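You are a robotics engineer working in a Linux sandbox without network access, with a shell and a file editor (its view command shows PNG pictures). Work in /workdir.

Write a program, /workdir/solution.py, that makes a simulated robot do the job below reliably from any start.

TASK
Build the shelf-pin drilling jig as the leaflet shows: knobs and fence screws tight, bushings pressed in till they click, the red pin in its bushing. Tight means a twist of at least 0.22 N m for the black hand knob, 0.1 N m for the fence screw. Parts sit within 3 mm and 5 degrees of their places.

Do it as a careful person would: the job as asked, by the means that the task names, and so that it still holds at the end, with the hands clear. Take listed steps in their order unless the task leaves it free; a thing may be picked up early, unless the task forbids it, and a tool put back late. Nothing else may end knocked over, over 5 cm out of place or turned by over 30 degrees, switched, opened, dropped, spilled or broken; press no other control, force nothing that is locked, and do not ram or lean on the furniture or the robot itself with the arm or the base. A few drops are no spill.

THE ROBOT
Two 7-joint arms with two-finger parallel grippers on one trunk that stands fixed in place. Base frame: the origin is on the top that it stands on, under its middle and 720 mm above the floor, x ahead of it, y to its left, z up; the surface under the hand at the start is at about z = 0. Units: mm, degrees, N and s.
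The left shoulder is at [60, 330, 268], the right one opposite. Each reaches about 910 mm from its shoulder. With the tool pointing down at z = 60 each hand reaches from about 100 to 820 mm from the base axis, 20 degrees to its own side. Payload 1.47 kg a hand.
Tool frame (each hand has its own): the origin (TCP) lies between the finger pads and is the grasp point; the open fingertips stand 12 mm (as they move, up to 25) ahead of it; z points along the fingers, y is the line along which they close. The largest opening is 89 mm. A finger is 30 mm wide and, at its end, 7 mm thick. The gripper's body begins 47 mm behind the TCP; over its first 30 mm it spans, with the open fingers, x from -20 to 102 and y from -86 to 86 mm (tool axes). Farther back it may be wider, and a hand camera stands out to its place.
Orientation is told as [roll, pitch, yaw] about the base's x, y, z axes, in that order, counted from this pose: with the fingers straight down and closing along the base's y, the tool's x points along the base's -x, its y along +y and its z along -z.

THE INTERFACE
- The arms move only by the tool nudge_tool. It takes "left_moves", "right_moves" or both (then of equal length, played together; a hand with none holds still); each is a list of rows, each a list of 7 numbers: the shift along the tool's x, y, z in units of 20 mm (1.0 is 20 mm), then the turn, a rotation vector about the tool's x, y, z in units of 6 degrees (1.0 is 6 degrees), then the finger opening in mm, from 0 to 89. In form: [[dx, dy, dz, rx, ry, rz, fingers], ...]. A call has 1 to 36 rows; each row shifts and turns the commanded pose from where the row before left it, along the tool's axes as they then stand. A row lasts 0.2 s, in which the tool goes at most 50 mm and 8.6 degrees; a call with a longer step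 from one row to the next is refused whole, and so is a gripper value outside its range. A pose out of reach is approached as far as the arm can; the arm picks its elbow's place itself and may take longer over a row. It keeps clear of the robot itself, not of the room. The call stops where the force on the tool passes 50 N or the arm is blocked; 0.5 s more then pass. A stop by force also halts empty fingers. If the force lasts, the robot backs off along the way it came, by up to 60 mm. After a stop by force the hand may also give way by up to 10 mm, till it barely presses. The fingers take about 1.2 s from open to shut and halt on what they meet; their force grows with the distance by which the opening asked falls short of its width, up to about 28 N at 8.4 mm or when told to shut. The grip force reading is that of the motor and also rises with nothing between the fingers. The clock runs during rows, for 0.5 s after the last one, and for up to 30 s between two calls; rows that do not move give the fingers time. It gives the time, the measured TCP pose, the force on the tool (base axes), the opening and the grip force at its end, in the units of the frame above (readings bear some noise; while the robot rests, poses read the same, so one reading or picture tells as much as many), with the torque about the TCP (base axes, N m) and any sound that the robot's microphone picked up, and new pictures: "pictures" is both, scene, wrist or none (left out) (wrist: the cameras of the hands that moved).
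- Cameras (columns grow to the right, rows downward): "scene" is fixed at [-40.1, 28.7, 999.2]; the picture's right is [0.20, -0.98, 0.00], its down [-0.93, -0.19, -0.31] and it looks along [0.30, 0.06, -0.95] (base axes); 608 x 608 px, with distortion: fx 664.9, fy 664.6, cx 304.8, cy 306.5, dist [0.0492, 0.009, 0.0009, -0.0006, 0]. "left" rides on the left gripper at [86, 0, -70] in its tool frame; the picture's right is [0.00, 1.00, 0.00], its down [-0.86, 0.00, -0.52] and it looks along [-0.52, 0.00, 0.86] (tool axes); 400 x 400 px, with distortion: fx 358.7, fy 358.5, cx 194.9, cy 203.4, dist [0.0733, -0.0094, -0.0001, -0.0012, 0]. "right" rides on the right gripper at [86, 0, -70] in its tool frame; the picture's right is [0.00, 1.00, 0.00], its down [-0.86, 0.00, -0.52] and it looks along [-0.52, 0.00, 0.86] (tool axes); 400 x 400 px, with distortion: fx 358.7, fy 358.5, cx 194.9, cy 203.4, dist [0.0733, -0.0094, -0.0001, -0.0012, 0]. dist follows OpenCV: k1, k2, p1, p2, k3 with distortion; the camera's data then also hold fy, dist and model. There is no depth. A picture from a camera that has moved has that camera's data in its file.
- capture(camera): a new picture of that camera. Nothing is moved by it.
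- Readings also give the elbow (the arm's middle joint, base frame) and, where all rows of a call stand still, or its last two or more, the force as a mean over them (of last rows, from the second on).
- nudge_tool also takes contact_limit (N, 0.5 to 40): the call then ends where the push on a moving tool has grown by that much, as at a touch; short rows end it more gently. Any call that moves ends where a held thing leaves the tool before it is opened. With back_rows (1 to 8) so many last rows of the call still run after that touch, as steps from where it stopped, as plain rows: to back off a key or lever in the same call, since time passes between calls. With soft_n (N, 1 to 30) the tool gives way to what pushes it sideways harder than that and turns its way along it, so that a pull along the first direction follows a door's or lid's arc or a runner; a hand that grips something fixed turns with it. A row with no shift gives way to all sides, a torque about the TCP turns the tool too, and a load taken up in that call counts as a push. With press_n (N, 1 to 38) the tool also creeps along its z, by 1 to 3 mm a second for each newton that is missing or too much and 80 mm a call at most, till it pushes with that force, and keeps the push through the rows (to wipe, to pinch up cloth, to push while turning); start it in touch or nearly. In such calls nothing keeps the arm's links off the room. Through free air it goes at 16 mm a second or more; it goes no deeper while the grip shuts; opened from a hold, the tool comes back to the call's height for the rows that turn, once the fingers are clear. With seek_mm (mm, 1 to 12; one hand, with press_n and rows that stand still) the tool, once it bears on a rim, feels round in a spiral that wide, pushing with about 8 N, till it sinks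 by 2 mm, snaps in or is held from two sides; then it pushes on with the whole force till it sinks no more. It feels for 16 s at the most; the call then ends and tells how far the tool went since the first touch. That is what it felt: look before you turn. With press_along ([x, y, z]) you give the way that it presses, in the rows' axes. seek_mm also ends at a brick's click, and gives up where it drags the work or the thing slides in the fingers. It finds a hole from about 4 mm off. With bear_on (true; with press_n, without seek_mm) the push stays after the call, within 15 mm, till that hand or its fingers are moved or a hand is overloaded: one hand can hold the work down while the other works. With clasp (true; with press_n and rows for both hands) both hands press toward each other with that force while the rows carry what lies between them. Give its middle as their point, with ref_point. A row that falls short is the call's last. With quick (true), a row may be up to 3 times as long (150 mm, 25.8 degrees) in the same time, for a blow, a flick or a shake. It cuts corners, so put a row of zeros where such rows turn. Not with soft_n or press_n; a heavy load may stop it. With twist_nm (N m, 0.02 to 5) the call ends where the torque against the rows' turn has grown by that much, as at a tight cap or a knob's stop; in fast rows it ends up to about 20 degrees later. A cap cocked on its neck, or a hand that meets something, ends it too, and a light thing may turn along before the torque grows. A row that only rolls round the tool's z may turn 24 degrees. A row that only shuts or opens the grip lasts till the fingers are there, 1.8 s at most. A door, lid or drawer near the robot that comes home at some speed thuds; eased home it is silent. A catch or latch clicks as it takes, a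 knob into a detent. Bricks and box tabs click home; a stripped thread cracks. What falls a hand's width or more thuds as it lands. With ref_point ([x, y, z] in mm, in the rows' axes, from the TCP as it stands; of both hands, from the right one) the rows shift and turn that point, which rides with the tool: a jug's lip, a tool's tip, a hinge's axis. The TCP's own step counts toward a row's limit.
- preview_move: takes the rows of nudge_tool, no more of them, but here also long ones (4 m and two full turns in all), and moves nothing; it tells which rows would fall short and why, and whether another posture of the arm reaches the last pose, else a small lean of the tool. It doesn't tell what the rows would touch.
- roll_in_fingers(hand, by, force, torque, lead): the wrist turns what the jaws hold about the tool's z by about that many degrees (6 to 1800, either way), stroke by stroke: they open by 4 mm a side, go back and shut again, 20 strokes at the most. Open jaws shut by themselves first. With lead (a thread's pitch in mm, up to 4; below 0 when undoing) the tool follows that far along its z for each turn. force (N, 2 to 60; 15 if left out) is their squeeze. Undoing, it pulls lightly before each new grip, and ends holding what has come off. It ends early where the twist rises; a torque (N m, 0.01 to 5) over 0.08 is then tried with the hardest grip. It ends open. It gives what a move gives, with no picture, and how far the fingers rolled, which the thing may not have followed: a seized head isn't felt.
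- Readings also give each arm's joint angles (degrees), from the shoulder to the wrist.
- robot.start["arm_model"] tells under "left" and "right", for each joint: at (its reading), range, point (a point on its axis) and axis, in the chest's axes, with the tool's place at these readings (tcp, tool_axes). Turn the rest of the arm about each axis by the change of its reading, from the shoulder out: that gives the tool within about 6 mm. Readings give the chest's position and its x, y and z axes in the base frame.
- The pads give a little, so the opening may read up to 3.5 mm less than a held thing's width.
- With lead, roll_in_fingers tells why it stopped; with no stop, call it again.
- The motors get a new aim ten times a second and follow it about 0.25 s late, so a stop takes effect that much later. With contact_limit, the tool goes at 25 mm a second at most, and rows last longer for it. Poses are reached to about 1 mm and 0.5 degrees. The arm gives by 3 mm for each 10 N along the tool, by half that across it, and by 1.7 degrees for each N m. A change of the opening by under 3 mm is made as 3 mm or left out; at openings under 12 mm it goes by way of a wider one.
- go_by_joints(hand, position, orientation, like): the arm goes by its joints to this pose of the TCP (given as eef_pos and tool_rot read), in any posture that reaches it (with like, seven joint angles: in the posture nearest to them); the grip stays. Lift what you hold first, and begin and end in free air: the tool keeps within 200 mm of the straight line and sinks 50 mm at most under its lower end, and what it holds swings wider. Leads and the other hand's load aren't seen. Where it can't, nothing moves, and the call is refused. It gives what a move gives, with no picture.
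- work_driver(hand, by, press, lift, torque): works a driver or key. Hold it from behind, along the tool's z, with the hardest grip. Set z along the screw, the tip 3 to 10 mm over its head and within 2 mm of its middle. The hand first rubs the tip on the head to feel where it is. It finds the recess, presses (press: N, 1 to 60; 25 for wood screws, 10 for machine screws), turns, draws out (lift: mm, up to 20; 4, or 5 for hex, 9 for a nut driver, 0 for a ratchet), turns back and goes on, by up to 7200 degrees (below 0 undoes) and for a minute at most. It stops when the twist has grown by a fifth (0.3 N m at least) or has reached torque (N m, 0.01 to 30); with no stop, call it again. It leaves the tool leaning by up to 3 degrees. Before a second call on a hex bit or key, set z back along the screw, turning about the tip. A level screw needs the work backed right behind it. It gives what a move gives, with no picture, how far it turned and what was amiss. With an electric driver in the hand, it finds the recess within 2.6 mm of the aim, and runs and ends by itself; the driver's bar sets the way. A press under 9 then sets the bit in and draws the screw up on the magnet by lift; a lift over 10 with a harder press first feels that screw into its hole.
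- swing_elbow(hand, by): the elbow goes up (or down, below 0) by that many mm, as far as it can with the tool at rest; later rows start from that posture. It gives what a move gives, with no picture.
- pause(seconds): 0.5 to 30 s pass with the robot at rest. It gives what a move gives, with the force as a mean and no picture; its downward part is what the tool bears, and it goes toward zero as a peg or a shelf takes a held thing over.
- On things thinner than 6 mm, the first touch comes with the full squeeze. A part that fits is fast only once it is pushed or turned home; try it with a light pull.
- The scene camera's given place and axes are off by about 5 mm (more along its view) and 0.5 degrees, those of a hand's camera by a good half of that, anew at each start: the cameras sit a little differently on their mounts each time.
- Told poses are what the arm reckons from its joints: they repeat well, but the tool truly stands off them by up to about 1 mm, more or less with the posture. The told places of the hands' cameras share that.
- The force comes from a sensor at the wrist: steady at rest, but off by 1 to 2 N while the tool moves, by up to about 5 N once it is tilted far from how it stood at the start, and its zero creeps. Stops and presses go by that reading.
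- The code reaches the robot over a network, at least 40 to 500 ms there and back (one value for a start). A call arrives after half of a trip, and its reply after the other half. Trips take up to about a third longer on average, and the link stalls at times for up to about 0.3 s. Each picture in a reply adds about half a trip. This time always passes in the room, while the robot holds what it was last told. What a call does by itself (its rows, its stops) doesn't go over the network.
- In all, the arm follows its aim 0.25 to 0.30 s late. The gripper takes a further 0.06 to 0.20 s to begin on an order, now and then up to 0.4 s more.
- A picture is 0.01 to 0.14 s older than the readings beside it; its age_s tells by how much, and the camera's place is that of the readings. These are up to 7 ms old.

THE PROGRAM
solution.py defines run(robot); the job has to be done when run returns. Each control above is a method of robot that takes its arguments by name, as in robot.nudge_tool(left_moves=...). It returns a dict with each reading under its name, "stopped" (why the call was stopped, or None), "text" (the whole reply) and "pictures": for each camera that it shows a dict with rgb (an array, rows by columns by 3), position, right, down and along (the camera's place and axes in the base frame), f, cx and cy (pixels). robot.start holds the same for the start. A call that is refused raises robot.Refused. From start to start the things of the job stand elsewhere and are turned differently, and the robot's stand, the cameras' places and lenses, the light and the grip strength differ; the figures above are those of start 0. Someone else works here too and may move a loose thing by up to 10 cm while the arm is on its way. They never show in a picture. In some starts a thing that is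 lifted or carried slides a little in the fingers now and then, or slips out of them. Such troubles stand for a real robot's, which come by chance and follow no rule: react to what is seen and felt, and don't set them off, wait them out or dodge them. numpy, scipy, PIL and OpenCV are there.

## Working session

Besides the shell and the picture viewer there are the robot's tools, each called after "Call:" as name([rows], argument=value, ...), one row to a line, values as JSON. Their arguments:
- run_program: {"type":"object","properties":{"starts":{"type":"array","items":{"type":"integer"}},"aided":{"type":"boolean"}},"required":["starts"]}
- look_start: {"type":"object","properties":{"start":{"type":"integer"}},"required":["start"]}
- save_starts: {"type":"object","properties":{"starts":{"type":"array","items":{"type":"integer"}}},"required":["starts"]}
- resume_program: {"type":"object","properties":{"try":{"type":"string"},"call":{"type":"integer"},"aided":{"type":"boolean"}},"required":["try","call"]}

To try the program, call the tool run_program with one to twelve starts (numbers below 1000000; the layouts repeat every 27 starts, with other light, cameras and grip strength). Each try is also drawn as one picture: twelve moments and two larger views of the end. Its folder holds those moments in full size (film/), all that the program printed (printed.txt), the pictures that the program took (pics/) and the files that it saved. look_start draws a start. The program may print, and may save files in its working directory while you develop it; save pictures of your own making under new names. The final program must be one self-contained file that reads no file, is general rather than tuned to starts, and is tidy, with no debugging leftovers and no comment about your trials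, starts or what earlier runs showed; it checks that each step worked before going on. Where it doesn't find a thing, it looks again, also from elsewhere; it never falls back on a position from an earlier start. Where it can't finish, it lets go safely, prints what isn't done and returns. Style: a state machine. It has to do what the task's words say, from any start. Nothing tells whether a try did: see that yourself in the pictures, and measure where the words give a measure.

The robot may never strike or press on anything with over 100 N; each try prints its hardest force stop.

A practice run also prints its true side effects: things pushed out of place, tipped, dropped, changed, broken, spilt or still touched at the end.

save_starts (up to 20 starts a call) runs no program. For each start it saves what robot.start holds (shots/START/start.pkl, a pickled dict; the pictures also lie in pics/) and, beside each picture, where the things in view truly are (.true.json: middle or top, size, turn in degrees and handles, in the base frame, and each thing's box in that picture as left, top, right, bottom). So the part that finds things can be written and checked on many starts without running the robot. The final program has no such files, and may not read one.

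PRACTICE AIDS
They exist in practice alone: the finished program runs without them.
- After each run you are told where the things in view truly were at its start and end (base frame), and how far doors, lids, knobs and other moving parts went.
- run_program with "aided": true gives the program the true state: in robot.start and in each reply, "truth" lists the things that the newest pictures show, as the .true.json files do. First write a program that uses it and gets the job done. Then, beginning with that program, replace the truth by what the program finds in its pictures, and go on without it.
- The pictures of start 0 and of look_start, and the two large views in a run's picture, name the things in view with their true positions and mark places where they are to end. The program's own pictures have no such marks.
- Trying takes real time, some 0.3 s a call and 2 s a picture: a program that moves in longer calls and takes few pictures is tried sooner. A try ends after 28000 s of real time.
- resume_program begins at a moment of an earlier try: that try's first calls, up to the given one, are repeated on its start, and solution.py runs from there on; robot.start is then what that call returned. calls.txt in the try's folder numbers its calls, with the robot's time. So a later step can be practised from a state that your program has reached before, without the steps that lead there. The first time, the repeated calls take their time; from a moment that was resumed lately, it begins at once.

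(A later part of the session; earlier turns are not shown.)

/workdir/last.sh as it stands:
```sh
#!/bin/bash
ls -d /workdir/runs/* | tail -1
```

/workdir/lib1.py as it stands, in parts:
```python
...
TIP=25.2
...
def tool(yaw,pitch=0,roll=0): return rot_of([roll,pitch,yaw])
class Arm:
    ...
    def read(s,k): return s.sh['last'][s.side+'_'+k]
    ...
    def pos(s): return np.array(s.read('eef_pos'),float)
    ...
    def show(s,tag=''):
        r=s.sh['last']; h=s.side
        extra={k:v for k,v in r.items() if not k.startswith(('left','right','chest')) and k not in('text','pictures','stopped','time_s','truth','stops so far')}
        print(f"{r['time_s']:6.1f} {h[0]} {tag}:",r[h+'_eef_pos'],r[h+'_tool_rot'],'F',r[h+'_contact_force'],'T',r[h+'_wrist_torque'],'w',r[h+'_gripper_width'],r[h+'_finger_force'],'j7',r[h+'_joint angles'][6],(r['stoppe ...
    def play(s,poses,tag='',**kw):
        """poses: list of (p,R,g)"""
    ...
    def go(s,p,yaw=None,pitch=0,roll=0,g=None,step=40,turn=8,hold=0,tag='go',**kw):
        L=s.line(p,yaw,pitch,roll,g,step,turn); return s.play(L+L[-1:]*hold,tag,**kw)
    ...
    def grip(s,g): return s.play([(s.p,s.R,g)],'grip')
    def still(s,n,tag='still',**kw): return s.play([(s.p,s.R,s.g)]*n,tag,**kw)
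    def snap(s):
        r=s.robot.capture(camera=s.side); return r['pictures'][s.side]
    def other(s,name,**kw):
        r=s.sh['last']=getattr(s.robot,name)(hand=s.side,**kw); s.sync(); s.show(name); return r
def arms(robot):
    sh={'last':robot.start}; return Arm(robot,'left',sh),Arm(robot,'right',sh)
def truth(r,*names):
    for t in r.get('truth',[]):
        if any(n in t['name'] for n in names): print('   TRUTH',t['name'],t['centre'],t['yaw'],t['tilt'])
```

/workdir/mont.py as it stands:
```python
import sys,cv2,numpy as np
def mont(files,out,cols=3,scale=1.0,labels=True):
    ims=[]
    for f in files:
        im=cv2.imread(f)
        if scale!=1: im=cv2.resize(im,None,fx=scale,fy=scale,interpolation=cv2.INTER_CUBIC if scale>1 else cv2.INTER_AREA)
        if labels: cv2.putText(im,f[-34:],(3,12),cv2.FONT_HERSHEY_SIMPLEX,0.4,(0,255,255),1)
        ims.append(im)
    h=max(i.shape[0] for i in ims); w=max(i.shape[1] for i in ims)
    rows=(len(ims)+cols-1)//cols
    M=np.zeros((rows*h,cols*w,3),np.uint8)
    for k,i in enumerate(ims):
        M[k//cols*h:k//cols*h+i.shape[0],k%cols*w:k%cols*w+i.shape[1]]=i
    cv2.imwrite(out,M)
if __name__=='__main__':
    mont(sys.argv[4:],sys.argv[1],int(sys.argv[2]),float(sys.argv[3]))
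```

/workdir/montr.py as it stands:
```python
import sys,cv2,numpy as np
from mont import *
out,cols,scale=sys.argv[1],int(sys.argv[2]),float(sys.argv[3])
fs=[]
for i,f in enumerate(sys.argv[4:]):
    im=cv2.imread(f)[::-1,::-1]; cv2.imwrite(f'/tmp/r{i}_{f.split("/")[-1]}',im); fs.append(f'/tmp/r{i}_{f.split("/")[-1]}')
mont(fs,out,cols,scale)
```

View /workdir/m1.png

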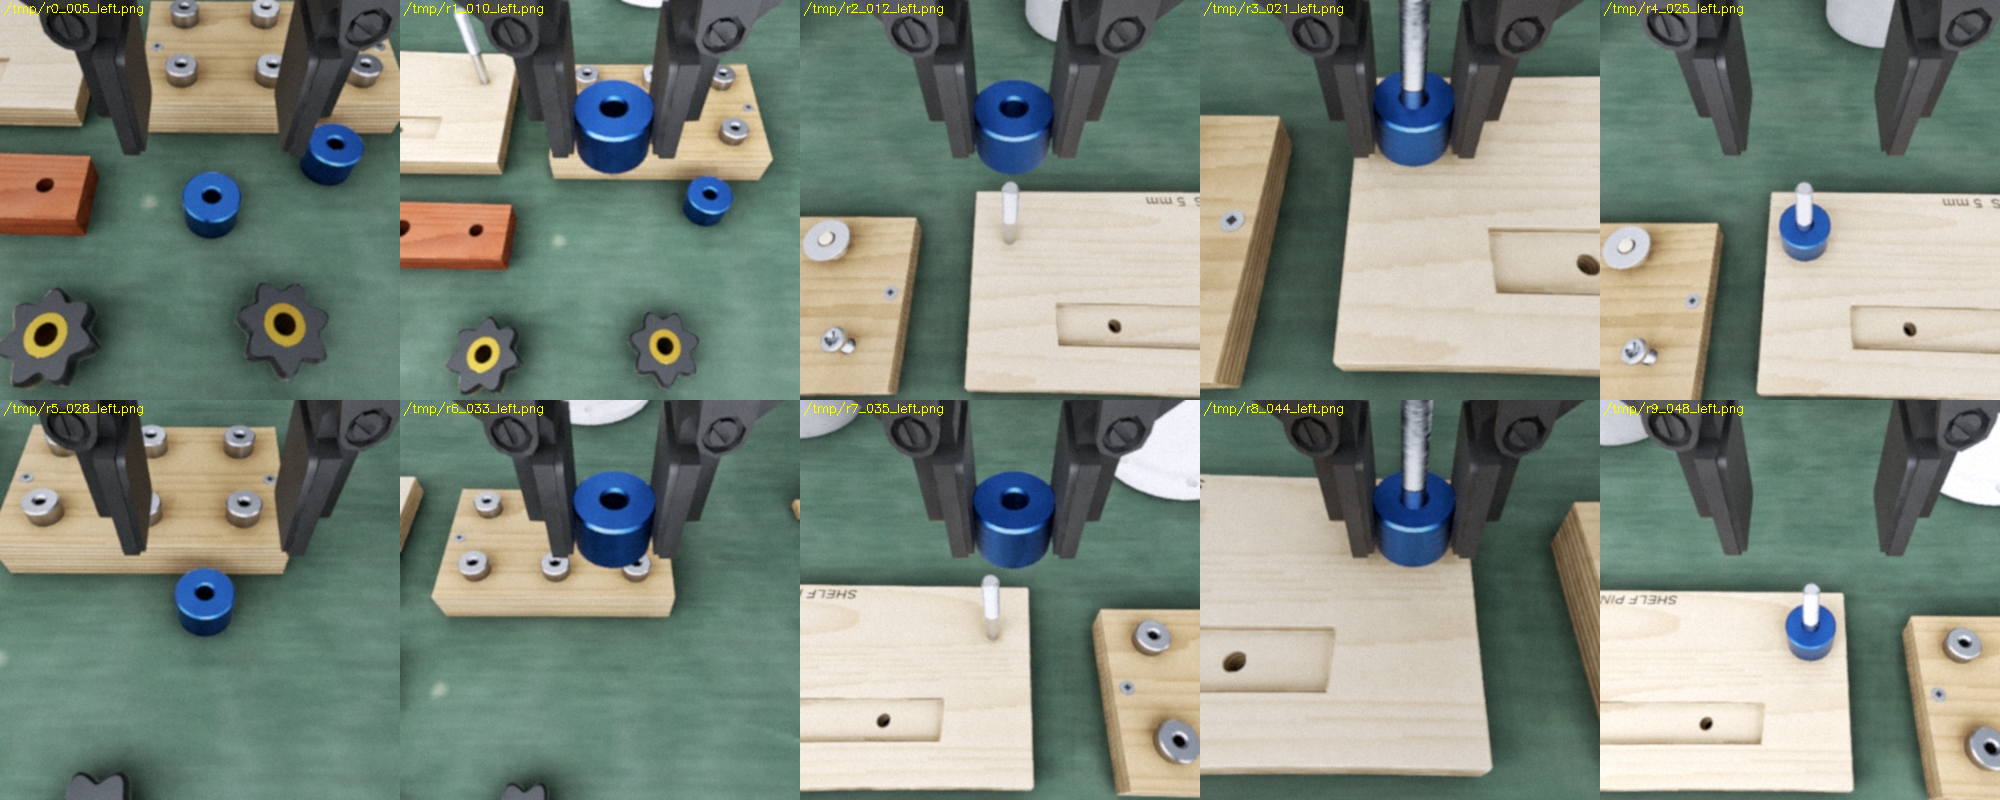

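```bash
cd /workdir; cat > exp1.py <<'E'
def pick(A,x,y,ztip,yaw,g,up=140,snap=True):
    A.go([x,y,max(ztip+TIP+55,A.p[2] if 0 else 0)],yaw,g=g,hold=1)
    if snap: A.snap()
    A.go([x,y,TIP+ztip],yaw,step=15); A.grip(0); z=A.pos[2]
    A.go([x,y,z+20],yaw,step=5); A.go([x,y,up],yaw)
    if snap: A.snap()
    return z
def insert(A,x,y,z_touch,z_end,yaw,g,release=True,seek=4):
    A.go([x,y,z_touch+35],yaw); A.snap()
    A.go([x,y,z_touch+3],yaw,step=10,hold=1)
    r=A.go([x,y,max(z_end-1,z_touch-6)],yaw,step=1,contact_limit=3,tag='enter')
    if r['stopped'] and A.pos[2]>z_touch-3:
        A.snap()
        r=A.still(3,'seek',press_n=8,seek_mm=seek)
    if A.pos[2]>z_end+1:
        r=A.go([*A.p[:2],z_end-2],yaw,step=3,contact_limit=4,tag='down')
    A.snap()
    if release:
        A.grip(g); A.go([*A.p[:2],150],yaw); A.snap()
E
cat > solution.py <<'E'
exec(open('/workdir/lib1.py').read()); exec(open('/workdir/exp1.py').read())
def run(robot):
    L,R=arms(robot)
    R.go([250,-200,330],0)
    L.go([380,330,250],-180)
    for (sx,sy),(tx,ty) in (((382,282),(247,-65)),((350,346),(247,185))):
        z=pick(L,sx,sy,6,-180,45,snap=False)
        insert(L,tx,ty,z+74,z+18,-180,45)
    L.go([380,400,250],-180)
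    truth(robot.capture(camera='scene'),'base','spacer')
    R.go([330,30,200],-90)
    z=pick(R,373,77,4,-91,55)
    insert(R,247,60,z+74,z+38,-90,55)
    R.go([250,-100,250],-90)
    truth(robot.capture(camera='scene'),'base','bar')
E

```

```text
(no output)
```

Call:
run_program(starts=[0], aided=true)

```text
start 0: the program ran to its end; ended at 81 s after 51 calls; force stops 0; side effects: none; picture: runs/008_start0/film.png
truly, at the start (base frame, mm): jig base middle [270.0, 60.0, 37.0], turned -90.0 degrees; guide bar middle [373.0, 77.0, 9.0], turned -91.0 degrees; jig fence middle [446.0, 43.0, 10.0], turned -82.0 degrees; jig spacer middle [382.0, 282.0, 10.0], turned -81.0 degrees; fender washer middle [254.0, -165.0, 29.0], turned -90.0 degrees; jig spacer middle [350.0, 346.0, 10.0], turned -115.0 degrees; fender washer middle [254.0, -225.0, 29.0], turned -77.0 degrees; index pin middle [306.0, -245.0, 26.0], turned -90.0 degrees; drill bushing middle [254.0, 365.0, 21.0], turned -90.0 degrees; drill bushing middle [254.0, 315.0, 21.0], turned -90.0 degrees; drill bushing middle [254.0, 265.0, 21.0], turned -90.0 degrees; drill bushing middle [306.0, 365.0, 21.0], turned -90.0 degrees; drill bushing middle [306.0, 315.0, 21.0], turned -90.0 degrees; drill bushing middle [306.0, 265.0, 21.0], turned -90.0 degrees; black hand knob middle [444.0, 220.0, 11.0], turned -88.0 degrees; fence screw middle [306.0, -145.0, 21.0], turned -90.0 degrees
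truly, at the end (base frame, mm): jig base middle [269.0, 60.0, 37.0], turned -90.0 degrees; guide bar middle [247.0, 61.0, 47.0], turned -90.0 degrees; jig fence middle [446.0, 43.0, 10.0], turned -82.0 degrees; fender washer middle [254.0, -165.0, 29.0], turned -90.0 degrees; jig spacer middle [247.0, 185.0, 28.0], turned -115.0 degrees; fender washer middle [254.0, -225.0, 29.0], turned -77.0 degrees; index pin middle [306.0, -245.0, 26.0], turned -90.0 degrees; drill bushing middle [254.0, 365.0, 21.0], turned -90.0 degrees; drill bushing middle [254.0, 315.0, 21.0], turned -90.0 degrees; drill bushing middle [254.0, 265.0, 21.0], turned -90.0 degrees; drill bushing middle [306.0, 365.0, 21.0], turned -90.0 degrees; drill bushing middle [306.0, 315.0, 21.0], turned -90.0 degrees; drill bushing middle [306.0, 265.0, 21.0], turned -90.0 degrees; black hand knob middle [444.0, 220.0, 11.0], turned -88.0 degrees; fence screw middle [306.0, -145.0, 21.0], turned -90.0 degrees; black hand knob middle [440.0, 309.0, 11.0], turned -65.0 degrees
as asked; the commanded pose now lies on the row's line, as far along as the tool got"}
  51.5 l grip: [246.7, 185.4, 48.2] [-0.1, 0.0, 179.9] F [0.0, 0.1, -0.1] T [-0.02, 0.0, 0.0] w 44.8 0.1 j7 21.0  
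  52.7 l go: [246.5, 185.8, 150.4] [0.1, 0.2, 180.0] F [0.2, -0.2, 0.0] T [0.03, 0.03, 0.0] w 44.8 0.1 j7 21.4  
  55.5 l go: [379.8, 400.7, 249.7] [0.1, 0.1, 179.9] F [-0.2, -0.2, 0.1] T [0.03, -0.03, 0.0] w 44.8 0.0 j7 -9.9  
   TRUTH jig base [269.0, 60.0, 37.0] -90.0 0
   TRUTH jig spacer [247.0, -65.0, 28.0] -81.0 0
   TRUTH jig spacer [247.0, 185.0, 28.0] -115.0 0
  59.4 r go: [330.4, 29.9, 200.6] [-0.1, 0.1, -89.8] F [0.1, 0.0, -0.1] T [0.01, 0.01, -0.01] w 88.8 0.1 j7 -38.1  
  61.0 r go: [372.8, 77.1, 84.2] [0.0, -0.1, -90.6] F [0.1, 0.0, 0.0] T [0.02, 0.01, -0.01] w 54.8 0.0 j7 -28.5  
  62.5 r go: [373.2, 76.9, 29.9] [0.0, -0.1, -91.1] F [-0.1, 0.0, 0.0] T [0.0, -0.01, 0.0] w 54.8 0.0 j7 -25.2  
  64.2 r grip: [373.1, 76.9, 29.8] [0.0, 0.0, -91.1] F [0.0, 0.1, 0.1] T [-0.01, -0.02, -0.01] w 35.9 28.6 j7 -25.1  
  65.9 r go: [372.6, 76.7, 50.0] [0.0, -0.1, -91.1] F [0.2, 0.0, -1.4] T [0.01, 0.03, -0.02] w 35.9 27.6 j7 -26.2  
  67.9 r go: [372.7, 77.3, 140.2] [0.1, 0.0, -91.1] F [0.0, -0.1, -1.2] T [0.03, -0.02, 0.0] w 35.9 27.5 j7 -30.4  
  69.3 r go: [247.0, 59.6, 138.5] [0.2, 0.0, -90.1] F [0.0, -0.4, -1.3] T [0.04, 0.01, 0.01] w 35.9 27.7 j7 -25.3  
  71.0 r go: [246.6, 60.1, 106.5] [0.2, 0.0, -90.1] F [0.1, -0.2, -1.2] T [0.03, 0.01, -0.02] w 35.9 28.1 j7 -22.8  
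  73.5 r enter: [246.7, 60.3, 97.5] [0.1, 0.0, -90.1] F [0.1, -0.2, -1.1] T [0.03, -0.01, -0.01] w 35.9 28.2 j7 -21.9  
  76.6 r down: [246.8, 60.8, 67.8] [0.1, 0.0, -90.1] F [0.0, 0.0, -1.1] T [-0.01, -0.01, -0.01] w 35.9 28.0 j7 -18.8 stopped in row 11 (right hand): the force on the tool changed by as much as was asked; the commanded pose now lies on the row's line, as far along as  {'stopped in row 11 (right hand)': "the force on the tool changed by as much as was asked; the commanded pose now lies on the row's line, as far along as the tool got"}
  77.9 r grip: [246.8, 60.8, 67.7] [0.1, 0.0, -90.1] F [0.0, -0.2, 0.2] T [0.02, 0.0, -0.01] w 54.3 0.0 j7 -18.8  
  79.1 r go: [246.6, 60.1, 150.0] [0.1, 0.1, -90.1] F [0.1, 0.0, -0.2] T [0.0, 0.01, -0.02] w 54.3 0.1 j7 -26.2  
  80.8 r go: [250.4, -101.0, 249.7] [0.2, 0.3, -90.0] F [0.1, -0.3, -0.1] T [0.04, -0.01, -0.01] w 54.3 0.1 j7 -49.5  
   TRUTH jig base [269.0, 60.0, 37.0] -90.0 0
   TRUTH guide bar [247.0, 61.0, 47.0] -90.0 0
```

```bash
cd /workdir; D=$(./last.sh); grep -v ' go:' $D/printed.txt | cut -c1-200|head -12; python3 montr.py m1.png 5 1 $(ls $D/pics/*_right.png | tail -n +2); tail -3 $D/calls.txt
```

```text
  12.9 l grip: [381.7, 281.9, 32.0] [0.2, 0.0, 179.9] F [0.2, -0.1, 0.0] T [0.04, 0.02, 0.0] w 27.5 27.5 j7 7.4  
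  23.9 l enter: [246.4, -65.2, 101.4] [0.0, 0.0, 179.9] F [0.4, -0.1, -0.1] T [-0.01, 0.0, 0.01] w 27.5 28.2 j7 70.4  
  28.5 l down: [246.8, -65.1, 50.1] [-0.1, 0.0, 179.9] F [0.1, 0.0, 0.6] T [0.04, 0.02, 0.01] w 27.5 27.4 j7 78.9 stopped in row 18 (left hand): the force on the tool changed by as much as was asked; 
  29.8 l grip: [246.8, -65.1, 50.0] [-0.1, 0.0, 179.9] F [0.2, -0.2, -0.1] T [0.03, 0.03, 0.01] w 44.3 0.1 j7 78.9  
  37.5 l grip: [350.0, 346.1, 30.4] [-0.1, 0.0, 179.9] F [-0.1, -0.2, 0.1] T [0.03, 0.0, 0.01] w 28.1 28.2 j7 -4.0  
  45.8 l enter: [247.0, 185.2, 98.0] [-0.1, -0.1, 179.9] F [0.1, 0.0, -0.4] T [-0.02, -0.02, 0.0] w 28.1 28.1 j7 21.1  
  50.2 l down: [246.6, 185.3, 48.3] [-0.1, -0.1, 179.9] F [0.0, 0.4, -0.3] T [-0.06, 0.0, 0.02] w 28.1 28.0 j7 21.0 stopped in row 18 (left hand): the force on the tool changed by as much as was asked
  51.5 l grip: [246.7, 185.4, 48.2] [-0.1, 0.0, 179.9] F [0.0, 0.1, -0.1] T [-0.02, 0.0, 0.0] w 44.8 0.1 j7 21.0  
   TRUTH jig base [269.0, 60.0, 37.0] -90.0 0
   TRUTH jig spacer [247.0, -65.0, 28.0] -81.0 0
   TRUTH jig spacer [247.0, 185.0, 28.0] -115.0 0
  64.2 r grip: [373.1, 76.9, 29.8] [0.0, 0.0, -91.1] F [0.0, 0.1, 0.1] T [-0.01, -0.02, -0.01] w 35.9 28.6 j7 -25.1  
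49 79.2 s capture
50 80.8 s nudge_tool
51 80.8 s capture
```

View /workdir/m1.png

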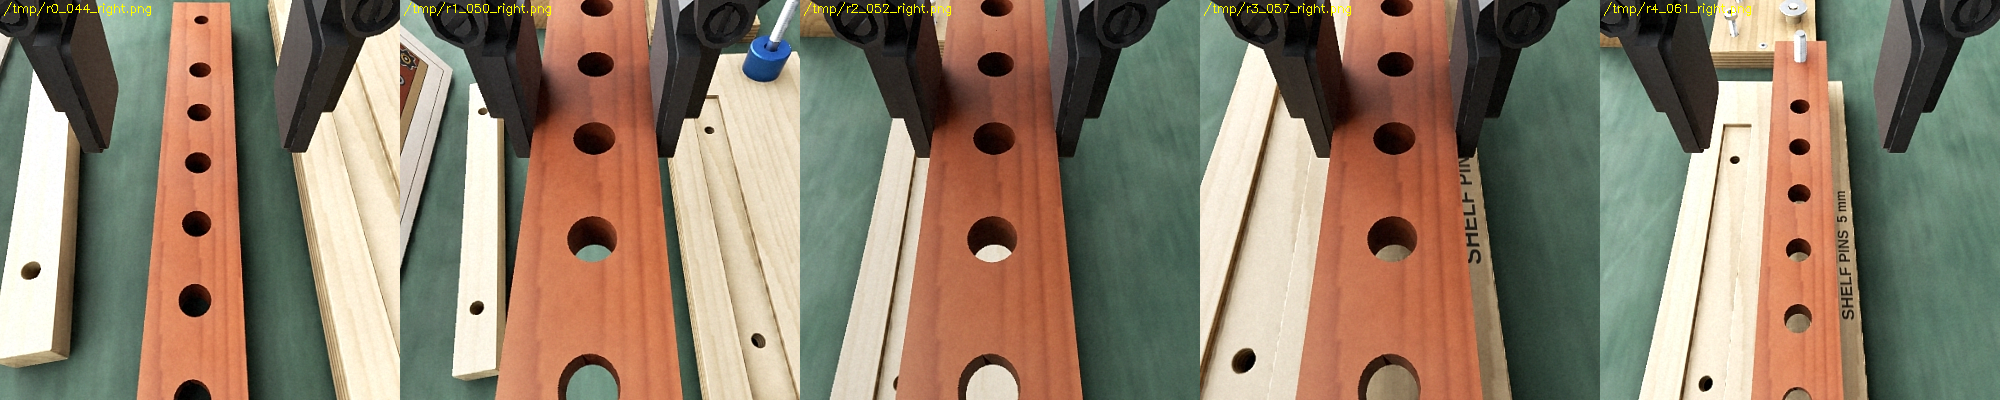

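```bash
cd /workdir; cat > solution.py <<'E'
exec(open('/workdir/lib1.py').read()); exec(open('/workdir/exp1.py').read())
def run(robot):
    L,R=arms(robot)
    R.go([250,-150,250],0)
    for (sx,sy),(tx,ty),yaw in (((254,-165),(247,185),0),((254,-225),(247,-65),0)):
        z=pick(R,sx,sy,25,0,40)
        insert(R,tx,ty,z+74-28,z+56-24,yaw,34)
    R.go([250,-200,280],0)
    truth(robot.capture(camera='scene'),'base','washer')
    L.go([400,300,200],-180)
    z=pick(L,444,220,9,-270,50)
    L.go([247,185,z+74+35],-270); L.snap()
    L.go([247,185,z+74+3],-270,step=10,hold=1)
    r=L.go([247,185,z+58],-270,step=1,contact_limit=3,tag='enter'); L.snap()
    for k in range(4):
        r=L.other('roll_in_fingers',by=1800,lead=1.25,torque=0.35,force=20); print(r['text'][-500:])
        L.snap(); truth(robot.capture(camera='scene'),'base','knob')
        if r['stopped']: break
E

```

```text
(no output)
```

Call:
resume_program(try="runs/008_start0", call=51, aided=true)

```text
start 0: the program ran to its end; ended at 180 s after 52 calls; force stops 0; side effects: none; picture: runs/009_start0/film.png
truly, at the start (base frame, mm): jig base middle [270.0, 60.0, 37.0], turned -90.0 degrees; guide bar middle [373.0, 77.0, 9.0], turned -91.0 degrees; jig fence middle [446.0, 43.0, 10.0], turned -82.0 degrees; jig spacer middle [382.0, 282.0, 10.0], turned -81.0 degrees; fender washer middle [254.0, -165.0, 29.0], turned -90.0 degrees; jig spacer middle [350.0, 346.0, 10.0], turned -115.0 degrees; fender washer middle [254.0, -225.0, 29.0], turned -77.0 degrees; index pin middle [306.0, -245.0, 26.0], turned -90.0 degrees; drill bushing middle [254.0, 365.0, 21.0], turned -90.0 degrees; drill bushing middle [254.0, 315.0, 21.0], turned -90.0 degrees; drill bushing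 middle [254.0, 265.0, 21.0], turned -90.0 degrees; drill bushing middle [306.0, 365.0, 21.0], turned -90.0 degrees; drill bushing middle [306.0, 315.0, 21.0], turned -90.0 degrees; drill bushing middle [306.0, 265.0, 21.0], turned -90.0 degrees; black hand knob middle [444.0, 220.0, 11.0], turned -88.0 degrees; fence screw middle [306.0, -145.0, 21.0], turned -90.0 degrees
truly, at the end (base frame, mm): jig base middle [271.0, 61.0, 37.0], turned -91.0 degrees; guide bar middle [249.0, 62.0, 47.0], turned -91.0 degrees; jig fence middle [446.0, 43.0, 10.0], turned -82.0 degrees; jig spacer middle [247.0, -63.0, 28.0], turned -82.0 degrees; fender washer middle [250.0, 186.0, 57.0], turned -91.0 degrees; fender washer middle [247.0, -64.0, 57.0], turned -75.0 degrees; index pin middle [306.0, -245.0, 26.0], turned -90.0 degrees; drill bushing middle [254.0, 365.0, 21.0], turned -90.0 degrees; drill bushing middle [254.0, 315.0, 21.0], turned -90.0 degrees; drill bushing middle [254.0, 265.0, 21.0], turned -90.0 degrees; drill bushing middle [306.0, 365.0, 21.0], turned -90.0 degrees; drill bushing middle [306.0, 315.0, 21.0], turned -90.0 degrees; drill bushing middle [306.0, 265.0, 21.0], turned -90.0 degrees; black hand knob middle [159.0, 190.0, 11.0], turned 70.0 degrees; fence screw middle [306.0, -145.0, 21.0], turned -90.0 degrees; black hand knob middle [440.0, 309.0, 11.0], turned -65.0 degrees
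 34.3 0.1 j7 -125.0  
 139.6 r go: [249.6, -201.9, 276.4] [-0.2, 0.1, 0.3] F [-0.2, -0.3, 0.3] T [0.03, -0.03, -0.02] w 34.3 0.0 j7 -137.3  
   TRUTH jig base [271.0, 61.0, 37.0] -91.0 0
   TRUTH fender washer [250.0, 186.0, 57.0] -91.0 0
   TRUTH fender washer [247.0, -64.0, 57.0] -75.0 0
 141.6 l go: [400.9, 301.2, 200.8] [0.1, 0.1, 180.0] F [0.0, -0.1, 0.0] T [0.02, 0.01, 0.0] w 44.8 0.0 j7 2.9  
 144.8 l go: [444.7, 221.0, 89.4] [0.1, -0.2, 90.1] F [-0.1, -0.1, 0.2] T [0.02, -0.02, 0.0] w 49.7 0.0 j7 -73.8  
 146.3 l go: [444.3, 221.4, 34.9] [0.2, -0.2, 90.2] F [0.1, -0.4, 0.0] T [0.05, 0.01, -0.01] w 49.7 0.1 j7 -73.2  
 147.7 l grip: [444.2, 221.4, 34.9] [0.1, -0.2, 90.2] F [0.1, -0.3, 0.5] T [0.04, 0.02, 0.0] w 34.0 28.0 j7 -73.2  
 149.3 l go: [445.2, 220.9, 55.4] [0.1, -0.2, 90.2] F [-0.1, -0.3, -0.2] T [0.04, 0.0, -0.01] w 34.0 28.2 j7 -73.4  
 151.3 l go: [444.7, 221.4, 140.3] [0.1, -0.2, 90.2] F [0.0, -0.1, -0.1] T [0.02, 0.0, -0.01] w 34.0 27.8 j7 -74.1  
 154.0 l go: [248.0, 185.0, 144.2] [0.1, -0.2, 90.2] F [0.2, 0.1, -0.3] T [-0.01, 0.04, -0.01] w 34.0 28.1 j7 -60.2  
 155.7 l go: [247.8, 186.3, 112.8] [-0.3, 0.0, 90.2] F [-0.1, -0.2, -0.4] T [0.03, -0.02, -0.01] w 34.0 27.7 j7 -60.3  
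 157.6 l enter: [248.7, 185.9, 108.6] [-0.3, 0.0, 90.2] F [0.0, 0.6, 0.2] T [0.06, 0.01, 0.0] w 34.0 28.1 j7 -60.3 stopped in row 7 (left hand): the force on the tool changed by as much as was asked; the commanded pose now lies on the row's line, as far along as th {'stopped in row 7 (left hand)': "the force on the tool changed by as much as was asked; the commanded pose now lies on the row's line, as far along as the tool got"}
 179.4 l roll_in_fingers: [248.6, 184.2, 105.8] [-0.2, -0.2, 119.7] F [-0.2, 0.0, 0.1] T [0.0, -0.03, 0.0] w 0.0 22.8 j7 -22.1 the grip shut on nothing {'fingers rolled': 150.0, 'strokes': 2}
t_eef_pos: [249.8, -201.4, 276.6]
right_tool_rot: [-0.5, 0.2, 0.4]
right_contact_force: [0.0, -0.3, 0.2]
right_mean force: [0.04, -0.3, 0.19]
right_wrist_torque: [0.05, 0.0, -0.01]
right_gripper_width: 34.3
right_finger_force: 0.1
right_joint angles: [48.0, -51.8, -9.3, 148.6, -7.6, 83.4, -137.2]
right_elbow: [-65.9, -482.9, 490.1]
chest position: [-0.1, -0.0, 268.1]
chest axes: [[1.0, 0.0, 0.0], [0.0, 1.0, 0.0], [0.0, 0.0, 1.0]]
fingers rolled: 150.0
strokes: 2
stopped: the grip shut on nothing
   TRUTH jig base [271.0, 61.0, 37.0] -91.0 0
   TRUTH black hand knob [159.0, 190.0, 11.0] 70.0 0
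   TRUTH black hand knob [440.0, 309.0, 11.0] -65.0 0
```

```bash
cd /workdir; D=$(./last.sh); echo $D; grep -v ' go:\|^right_\|^left_\|^chest' $D/printed.txt | cut -c1-330|head -40; python3 montr.py m1.png 5 1 $(ls $D/pics/*_right.png | tail -n 10) $(ls $D/pics/*_left.png | tail -n 5); tail -3 $D/calls.txt
```

```text
/workdir/runs/009_start0
  88.4 r grip: [252.9, -165.4, 50.2] [-0.1, 0.3, 0.1] F [0.3, 1.3, 0.1] T [0.05, 0.0, 0.0] w 24.0 27.7 j7 -133.8  
  97.3 r enter: [245.6, 184.9, 92.2] [-0.1, 0.4, 0.1] F [0.1, 1.4, 0.4] T [0.0, 0.0, 0.0] w 24.0 28.2 j7 -108.0 stopped in row 8 (right hand): the force on the tool changed by as much as was asked; the commanded pose now lies on the row's line, as far along as t {'stopped in row 8 (right hand)': "the force on the tool changed by
  98.7 r down: [245.2, 185.0, 81.3] [-0.1, -0.2, 0.1] F [-0.1, 2.3, 1.6] T [0.1, 0.0, -0.01] w 24.0 27.8 j7 -107.3  
 100.2 r grip: [245.5, 184.1, 80.9] [-0.1, 0.0, 0.1] F [-0.3, -1.0, 2.6] T [0.05, 0.03, 0.01] w 33.5 0.1 j7 -107.5  
 107.3 r grip: [254.5, -225.5, 50.3] [0.0, -0.2, 0.1] F [-0.3, 1.5, 0.1] T [0.1, -0.02, 0.0] w 23.2 28.1 j7 -141.9  
 116.8 r enter: [247.2, -65.1, 95.4] [-0.1, -0.1, 0.1] F [-0.4, 0.1, 0.4] T [0.02, -0.03, -0.01] w 23.2 27.8 j7 -124.8 stopped in row 6 (right hand): the force on the tool changed by as much as was asked; the commanded pose now lies on the row's line, as far along as t {'stopped in row 6 (right hand)': "the force on the tool cha
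 135.1 r seek: [246.1, -63.4, 81.4] [0.6, -0.4, -0.1] F [1.1, 3.9, 7.7] T [0.04, 0.11, -0.05] w 23.2 27.9 j7 -124.8  {'the right tool went since the first touch': [-1.3, 1.2, 0.2]}
 136.8 r grip: [246.1, -63.6, 81.3] [0.5, -0.3, -0.1] F [0.0, -0.3, 0.2] T [0.06, 0.0, -0.02] w 34.3 0.0 j7 -124.8  
   TRUTH jig base [271.0, 61.0, 37.0] -91.0 0
   TRUTH fender washer [250.0, 186.0, 57.0] -91.0 0
   TRUTH fender washer [247.0, -64.0, 57.0] -75.0 0
 147.7 l grip: [444.2, 221.4, 34.9] [0.1, -0.2, 90.2] F [0.1, -0.3, 0.5] T [0.04, 0.02, 0.0] w 34.0 28.0 j7 -73.2  
 157.6 l enter: [248.7, 185.9, 108.6] [-0.3, 0.0, 90.2] F [0.0, 0.6, 0.2] T [0.06, 0.01, 0.0] w 34.0 28.1 j7 -60.3 stopped in row 7 (left hand): the force on the tool changed by as much as was asked; the commanded pose now lies on the row's line, as far along as th {'stopped in row 7 (left hand)': "the force on the tool changed 
 179.4 l roll_in_fingers: [248.6, 184.2, 105.8] [-0.2, -0.2, 119.7] F [-0.2, 0.0, 0.1] T [0.0, -0.03, 0.0] w 0.0 22.8 j7 -22.1 the grip shut on nothing {'fingers rolled': 150.0, 'strokes': 2}
t_eef_pos: [249.8, -201.4, 276.6]
fingers rolled: 150.0
strokes: 2
stopped: the grip shut on nothing
   TRUTH jig base [271.0, 61.0, 37.0] -91.0 0
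   TRUTH black hand knob [159.0, 190.0, 11.0] 70.0 0
   TRUTH black hand knob [440.0, 309.0, 11.0] -65.0 0
101 179.4 s roll_in_fingers
102 179.4 s capture
103 179.5 s capture
```

View /workdir/m1.png

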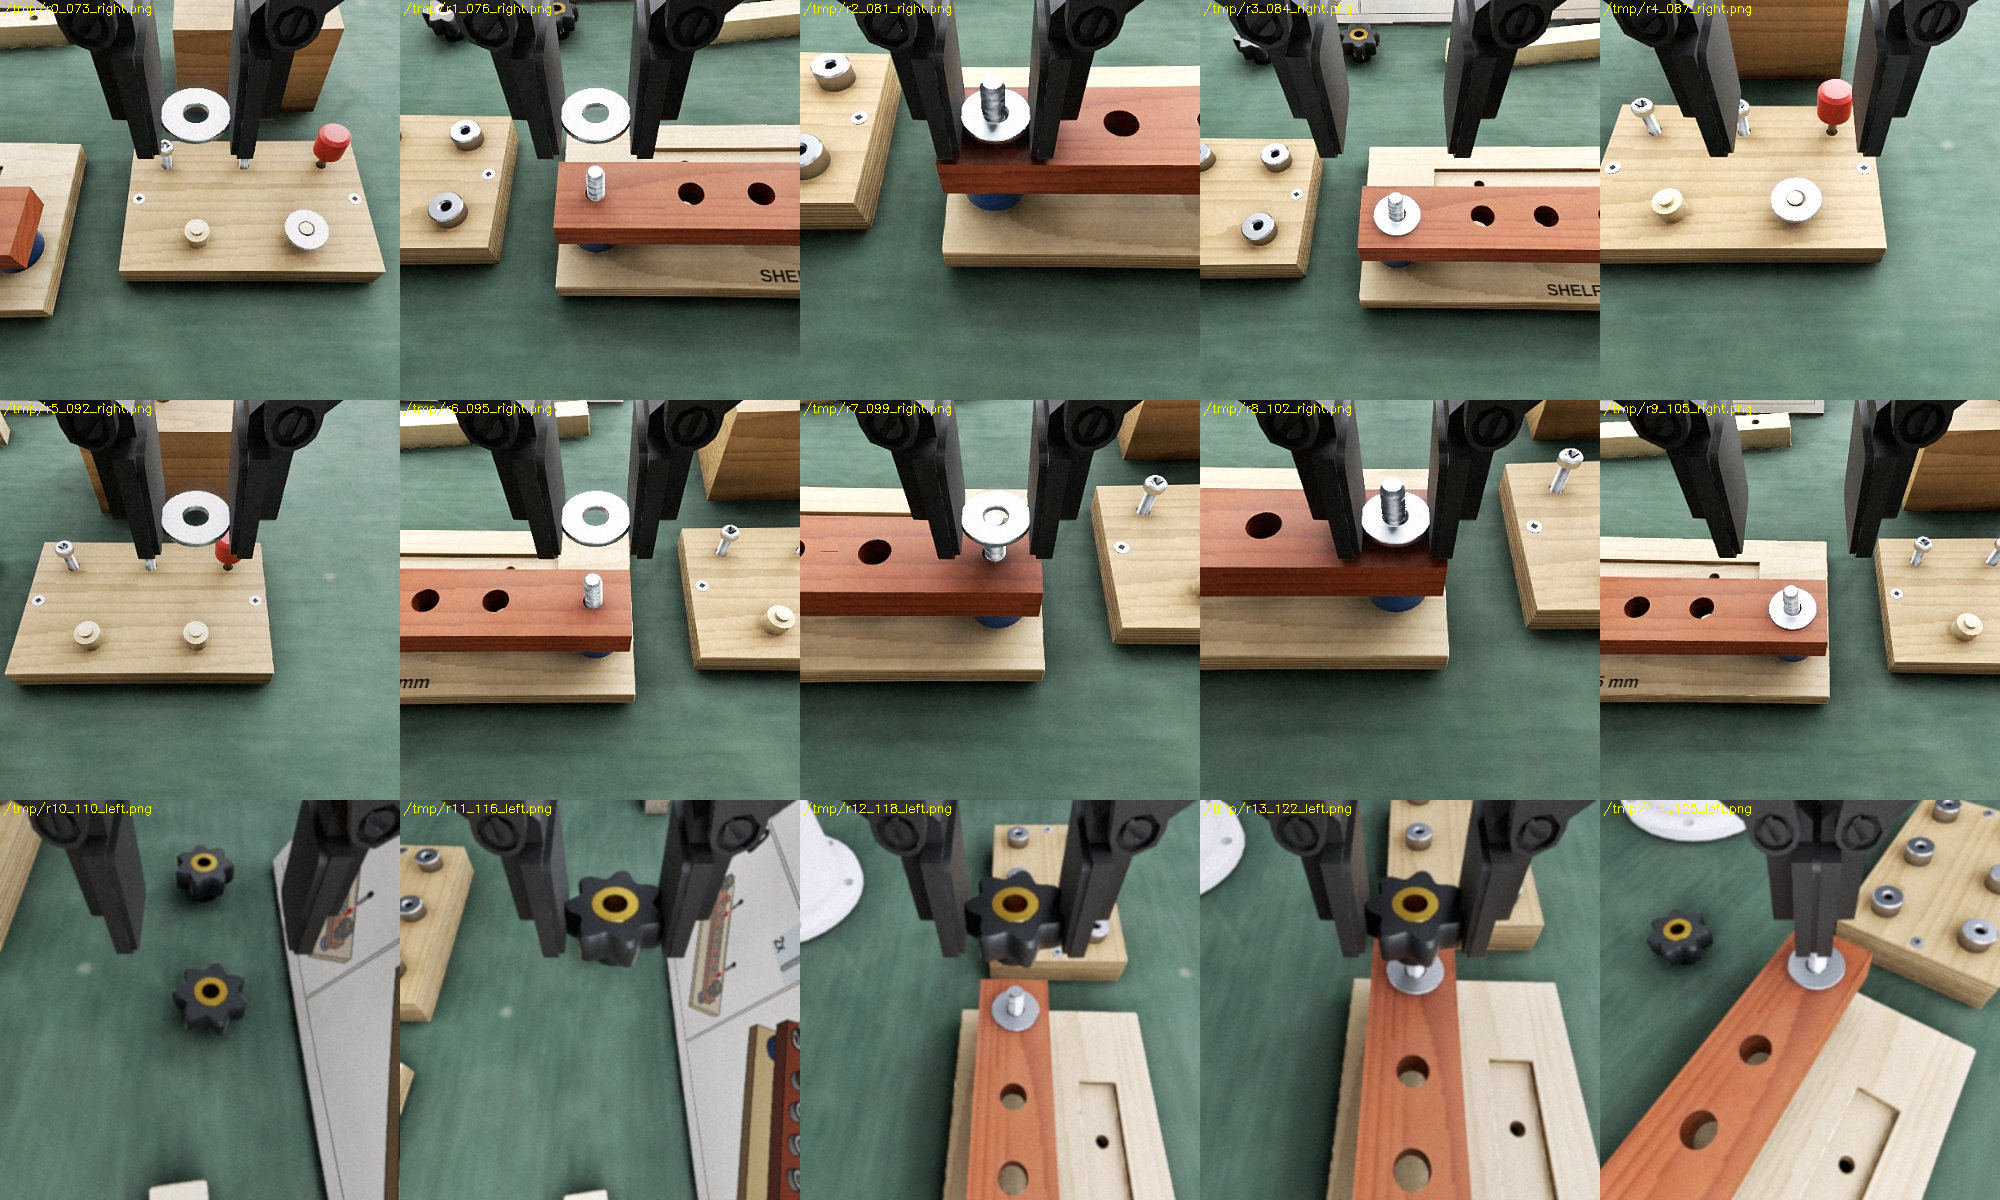

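```bash
cd /workdir; sed -n '86,101p' runs/009_start0/calls.txt | tr '\n' ';'; cat > solution.py <<'E'
exec(open('/workdir/lib1.py').read()); exec(open('/workdir/exp1.py').read())
def roll(A,deg,g=None,step=24,**kw):
    n=int(np.ceil(abs(deg)/step)); y=A.yaw()
    return A.play([(A.p,tool(y-deg*k/n),A.g if g is None else g) for k in range(1,n+1)],f'roll {deg}',**kw)
def run(robot):
    L,R=arms(robot); L.g=0
    z=34.9; x,y=249.7,186.2
    L.go([x,y,z+74+10],-60)
    L.go([x,y,z+74+3],-60,step=10,hold=1)
    r=L.go([x,y,z+58],-60,step=1,contact_limit=3,tag='enter'); L.snap()
    r=L.still(4,press_n=5)
    roll(L,120,press_n=5,twist_nm=0.2)
    roll(L,120,press_n=5,twist_nm=0.2)
    L.snap()
    r=L.go(L.p+[0,0,3],step=0.5,contact_limit=2,tag='pull'); 
    print(r['text'][-300:])
    truth(robot.capture(camera='scene'),'base','knob')
E

```

```text
86 139.6 s nudge_tool;87 139.6 s capture;88 141.6 s nudge_tool;89 144.8 s nudge_tool;90 144.9 s capture;91 146.3 s nudge_tool;92 147.7 s nudge_tool;93 149.3 s nudge_tool;94 151.3 s nudge_tool;95 151.4 s capture;96 154.0 s nudge_tool;97 154.0 s capture;98 155.7 s nudge_tool;99 157.6 s nudge_tool;100 157.6 s capture;101 179.4 s roll_in_fingers;
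```

Call:
resume_program(try="runs/009_start0", call=97, aided=true)

```text
start 0: the program ran to its end; ended at 171 s after 10 calls; force stops 0; side effects: sj knob0 is still touched; picture: runs/010_start0/film.png
truly, at the start (base frame, mm): jig base middle [270.0, 60.0, 37.0], turned -90.0 degrees; guide bar middle [373.0, 77.0, 9.0], turned -91.0 degrees; jig fence middle [446.0, 43.0, 10.0], turned -82.0 degrees; jig spacer middle [382.0, 282.0, 10.0], turned -81.0 degrees; fender washer middle [254.0, -165.0, 29.0], turned -90.0 degrees; jig spacer middle [350.0, 346.0, 10.0], turned -115.0 degrees; fender washer middle [254.0, -225.0, 29.0], turned -77.0 degrees; index pin middle [306.0, -245.0, 26.0], turned -90.0 degrees; drill bushing middle [254.0, 365.0, 21.0], turned -90.0 degrees; drill bushing middle [254.0, 315.0, 21.0], turned -90.0 degrees; drill bushing middle [254.0, 265.0, 21.0], turned -90.0 degrees; drill bushing middle [306.0, 365.0, 21.0], turned -90.0 degrees; drill bushing middle [306.0, 315.0, 21.0], turned -90.0 degrees; drill bushing middle [306.0, 265.0, 21.0], turned -90.0 degrees; black hand knob middle [444.0, 220.0, 11.0], turned -88.0 degrees; fence screw middle [306.0, -145.0, 21.0], turned -90.0 degrees
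truly, at the end (base frame, mm): jig base middle [271.0, 60.0, 37.0], turned -91.0 degrees; guide bar middle [249.0, 61.0, 47.0], turned -91.0 degrees; jig fence middle [446.0, 43.0, 10.0], turned -82.0 degrees; jig spacer middle [247.0, -64.0, 28.0], turned -82.0 degrees; fender washer middle [251.0, 185.0, 57.0], turned -91.0 degrees; fender washer middle [247.0, -65.0, 57.0], turned -75.0 degrees; index pin middle [306.0, -245.0, 26.0], turned -90.0 degrees; drill bushing middle [254.0, 365.0, 21.0], turned -90.0 degrees; drill bushing middle [306.0, 315.0, 21.0], turned -90.0 degrees; drill bushing middle [306.0, 265.0, 21.0], turned -90.0 degrees; black hand knob middle [250.0, 186.0, 76.0], turned -119.0 degrees; fence screw middle [306.0, -145.0, 21.0], turned -90.0 degrees; black hand knob middle [440.0, 309.0, 11.0], turned -65.0 degrees; fence screw middle [306.0, -195.0, 21.0], turned -90.0 degrees; orange electric screwdriver middle [404.0, -202.0, 159.0], turned -90.0 degrees; orange electric screwdriver direction bar middle [399.0, -202.0, 108.0], slid to 5.0 (shut -5.0, open 5.0)
truly, parts that move: orange electric screwdriver direction bar slides from -5 (shut) to 5 (open) mm: 5 at the start, 5 to 5 on the way, 5 at the end; orange electric screwdriver shaft turns from 0 (shut) to 360 (open) degrees: 0 at the start, 0 to 0 on the way, 0 at the end
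 160.1 l go: [249.5, 186.3, 120.2] [0.2, -0.2, -60.2] F [0.1, 0.6, -0.1] T [-0.07, 0.04, 0.0] w 34.0 27.4 j7 118.1  
 161.1 l go: [249.5, 186.7, 113.9] [0.1, -0.3, -60.3] F [-0.2, 0.1, -0.1] T [-0.01, -0.02, 0.0] w 34.0 28.2 j7 117.8  
 164.8 l enter: [250.0, 186.2, 100.4] [0.1, -0.2, -60.3] F [0.1, -0.2, 0.3] T [0.02, 0.02, 0.01] w 34.0 28.4 j7 117.4 stopped in row 16 (left hand): the force on the tool changed by as much as was asked; the commanded pose now lies on the row's line, as far along as t {'stopped in row 16 (left hand)': "the force on the tool changed by as much as was asked; the commanded pose now lies on the row's line, as far along as the tool got"}
 166.4 l still: [250.0, 186.2, 100.4] [0.1, -0.2, -60.3] F [-0.9, 0.7, 3.4] T [0.03, 0.06, 0.01] w 34.0 28.0 j7 117.4  
 168.2 l roll 120: [250.4, 186.9, 99.7] [0.0, -0.1, 179.7] F [-1.0, 1.2, 3.6] T [0.01, 0.0, 0.02] w 34.0 27.9 j7 13.8  
 170.0 l roll 120: [251.0, 186.4, 99.2] [-0.1, -0.2, 59.5] F [2.2, 3.4, 5.0] T [0.08, 0.08, 0.03] w 34.0 28.1 j7 -88.7  
 171.2 l pull: [251.1, 186.4, 99.2] [0.1, -0.1, 59.3] F [0.6, -0.1, 0.3] T [0.02, 0.04, -0.02] w 34.0 27.7 j7 -88.9 stopped in row 3 (left hand): the force on the tool changed by as much as was asked; the commanded pose now lies on the row's line, as far along as th {'stopped in row 3 (left hand)': "the force on the tool changed by as much as was asked; the commanded pose now lies on the row's line, as far along as the tool got"}
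 about the tool's z of: [140.0, -300.0]
chest position: [-0.1, -0.0, 268.1]
chest axes: [[1.0, 0.0, 0.0], [0.0, 1.0, 0.0], [0.0, 0.0, 1.0]]
stopped in row 3 (left hand): the force on the tool changed by as much as was asked; the commanded pose now lies on the row's line, as far along as the tool got
   TRUTH jig base [271.0, 60.0, 37.0] -91.0 0
   TRUTH black hand knob [250.0, 186.0, 76.0] -119.0 0
   TRUTH black hand knob [440.0, 309.0, 11.0] -65.0 0
```

```bash
cd /workdir; cat >> exp1.py <<'E'
def roll(A,deg,g=None,step=24,**kw):
    n=int(np.ceil(abs(deg)/step)); y=A.yaw()
    return A.play([(A.p,tool(y-deg*k/n),A.g if g is None else g) for k in range(1,n+1)],f'roll {deg:.0f}',**kw)
E
cat > solution.py <<'E'
exec(open('/workdir/lib1.py').read()); exec(open('/workdir/exp1.py').read())
def run(robot):
    L,R=arms(robot); L.g=0
    z0=L.pos[2]
    for k in range(12):
        L.grip(44); roll(L,-360/7*5); L.grip(0)
        r=roll(L,360/7*5,press_n=6,twist_nm=0.15)
        truth(robot.capture(camera='scene'),'base','knob')
        if r['stopped']: break
    L.snap()
E
sed -i "s/and k not in('text','pictures','stopped','time_s','truth','stops so far')/and not k.startswith('stopped') and k not in('text','pictures','stopped','time_s','truth','stops so far')/; s/\[:150\]/[:110]/" lib1.py; tail -2 runs/010_start0/calls.txt
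```

```text
106 171.2 s nudge_tool
107 171.2 s capture
```

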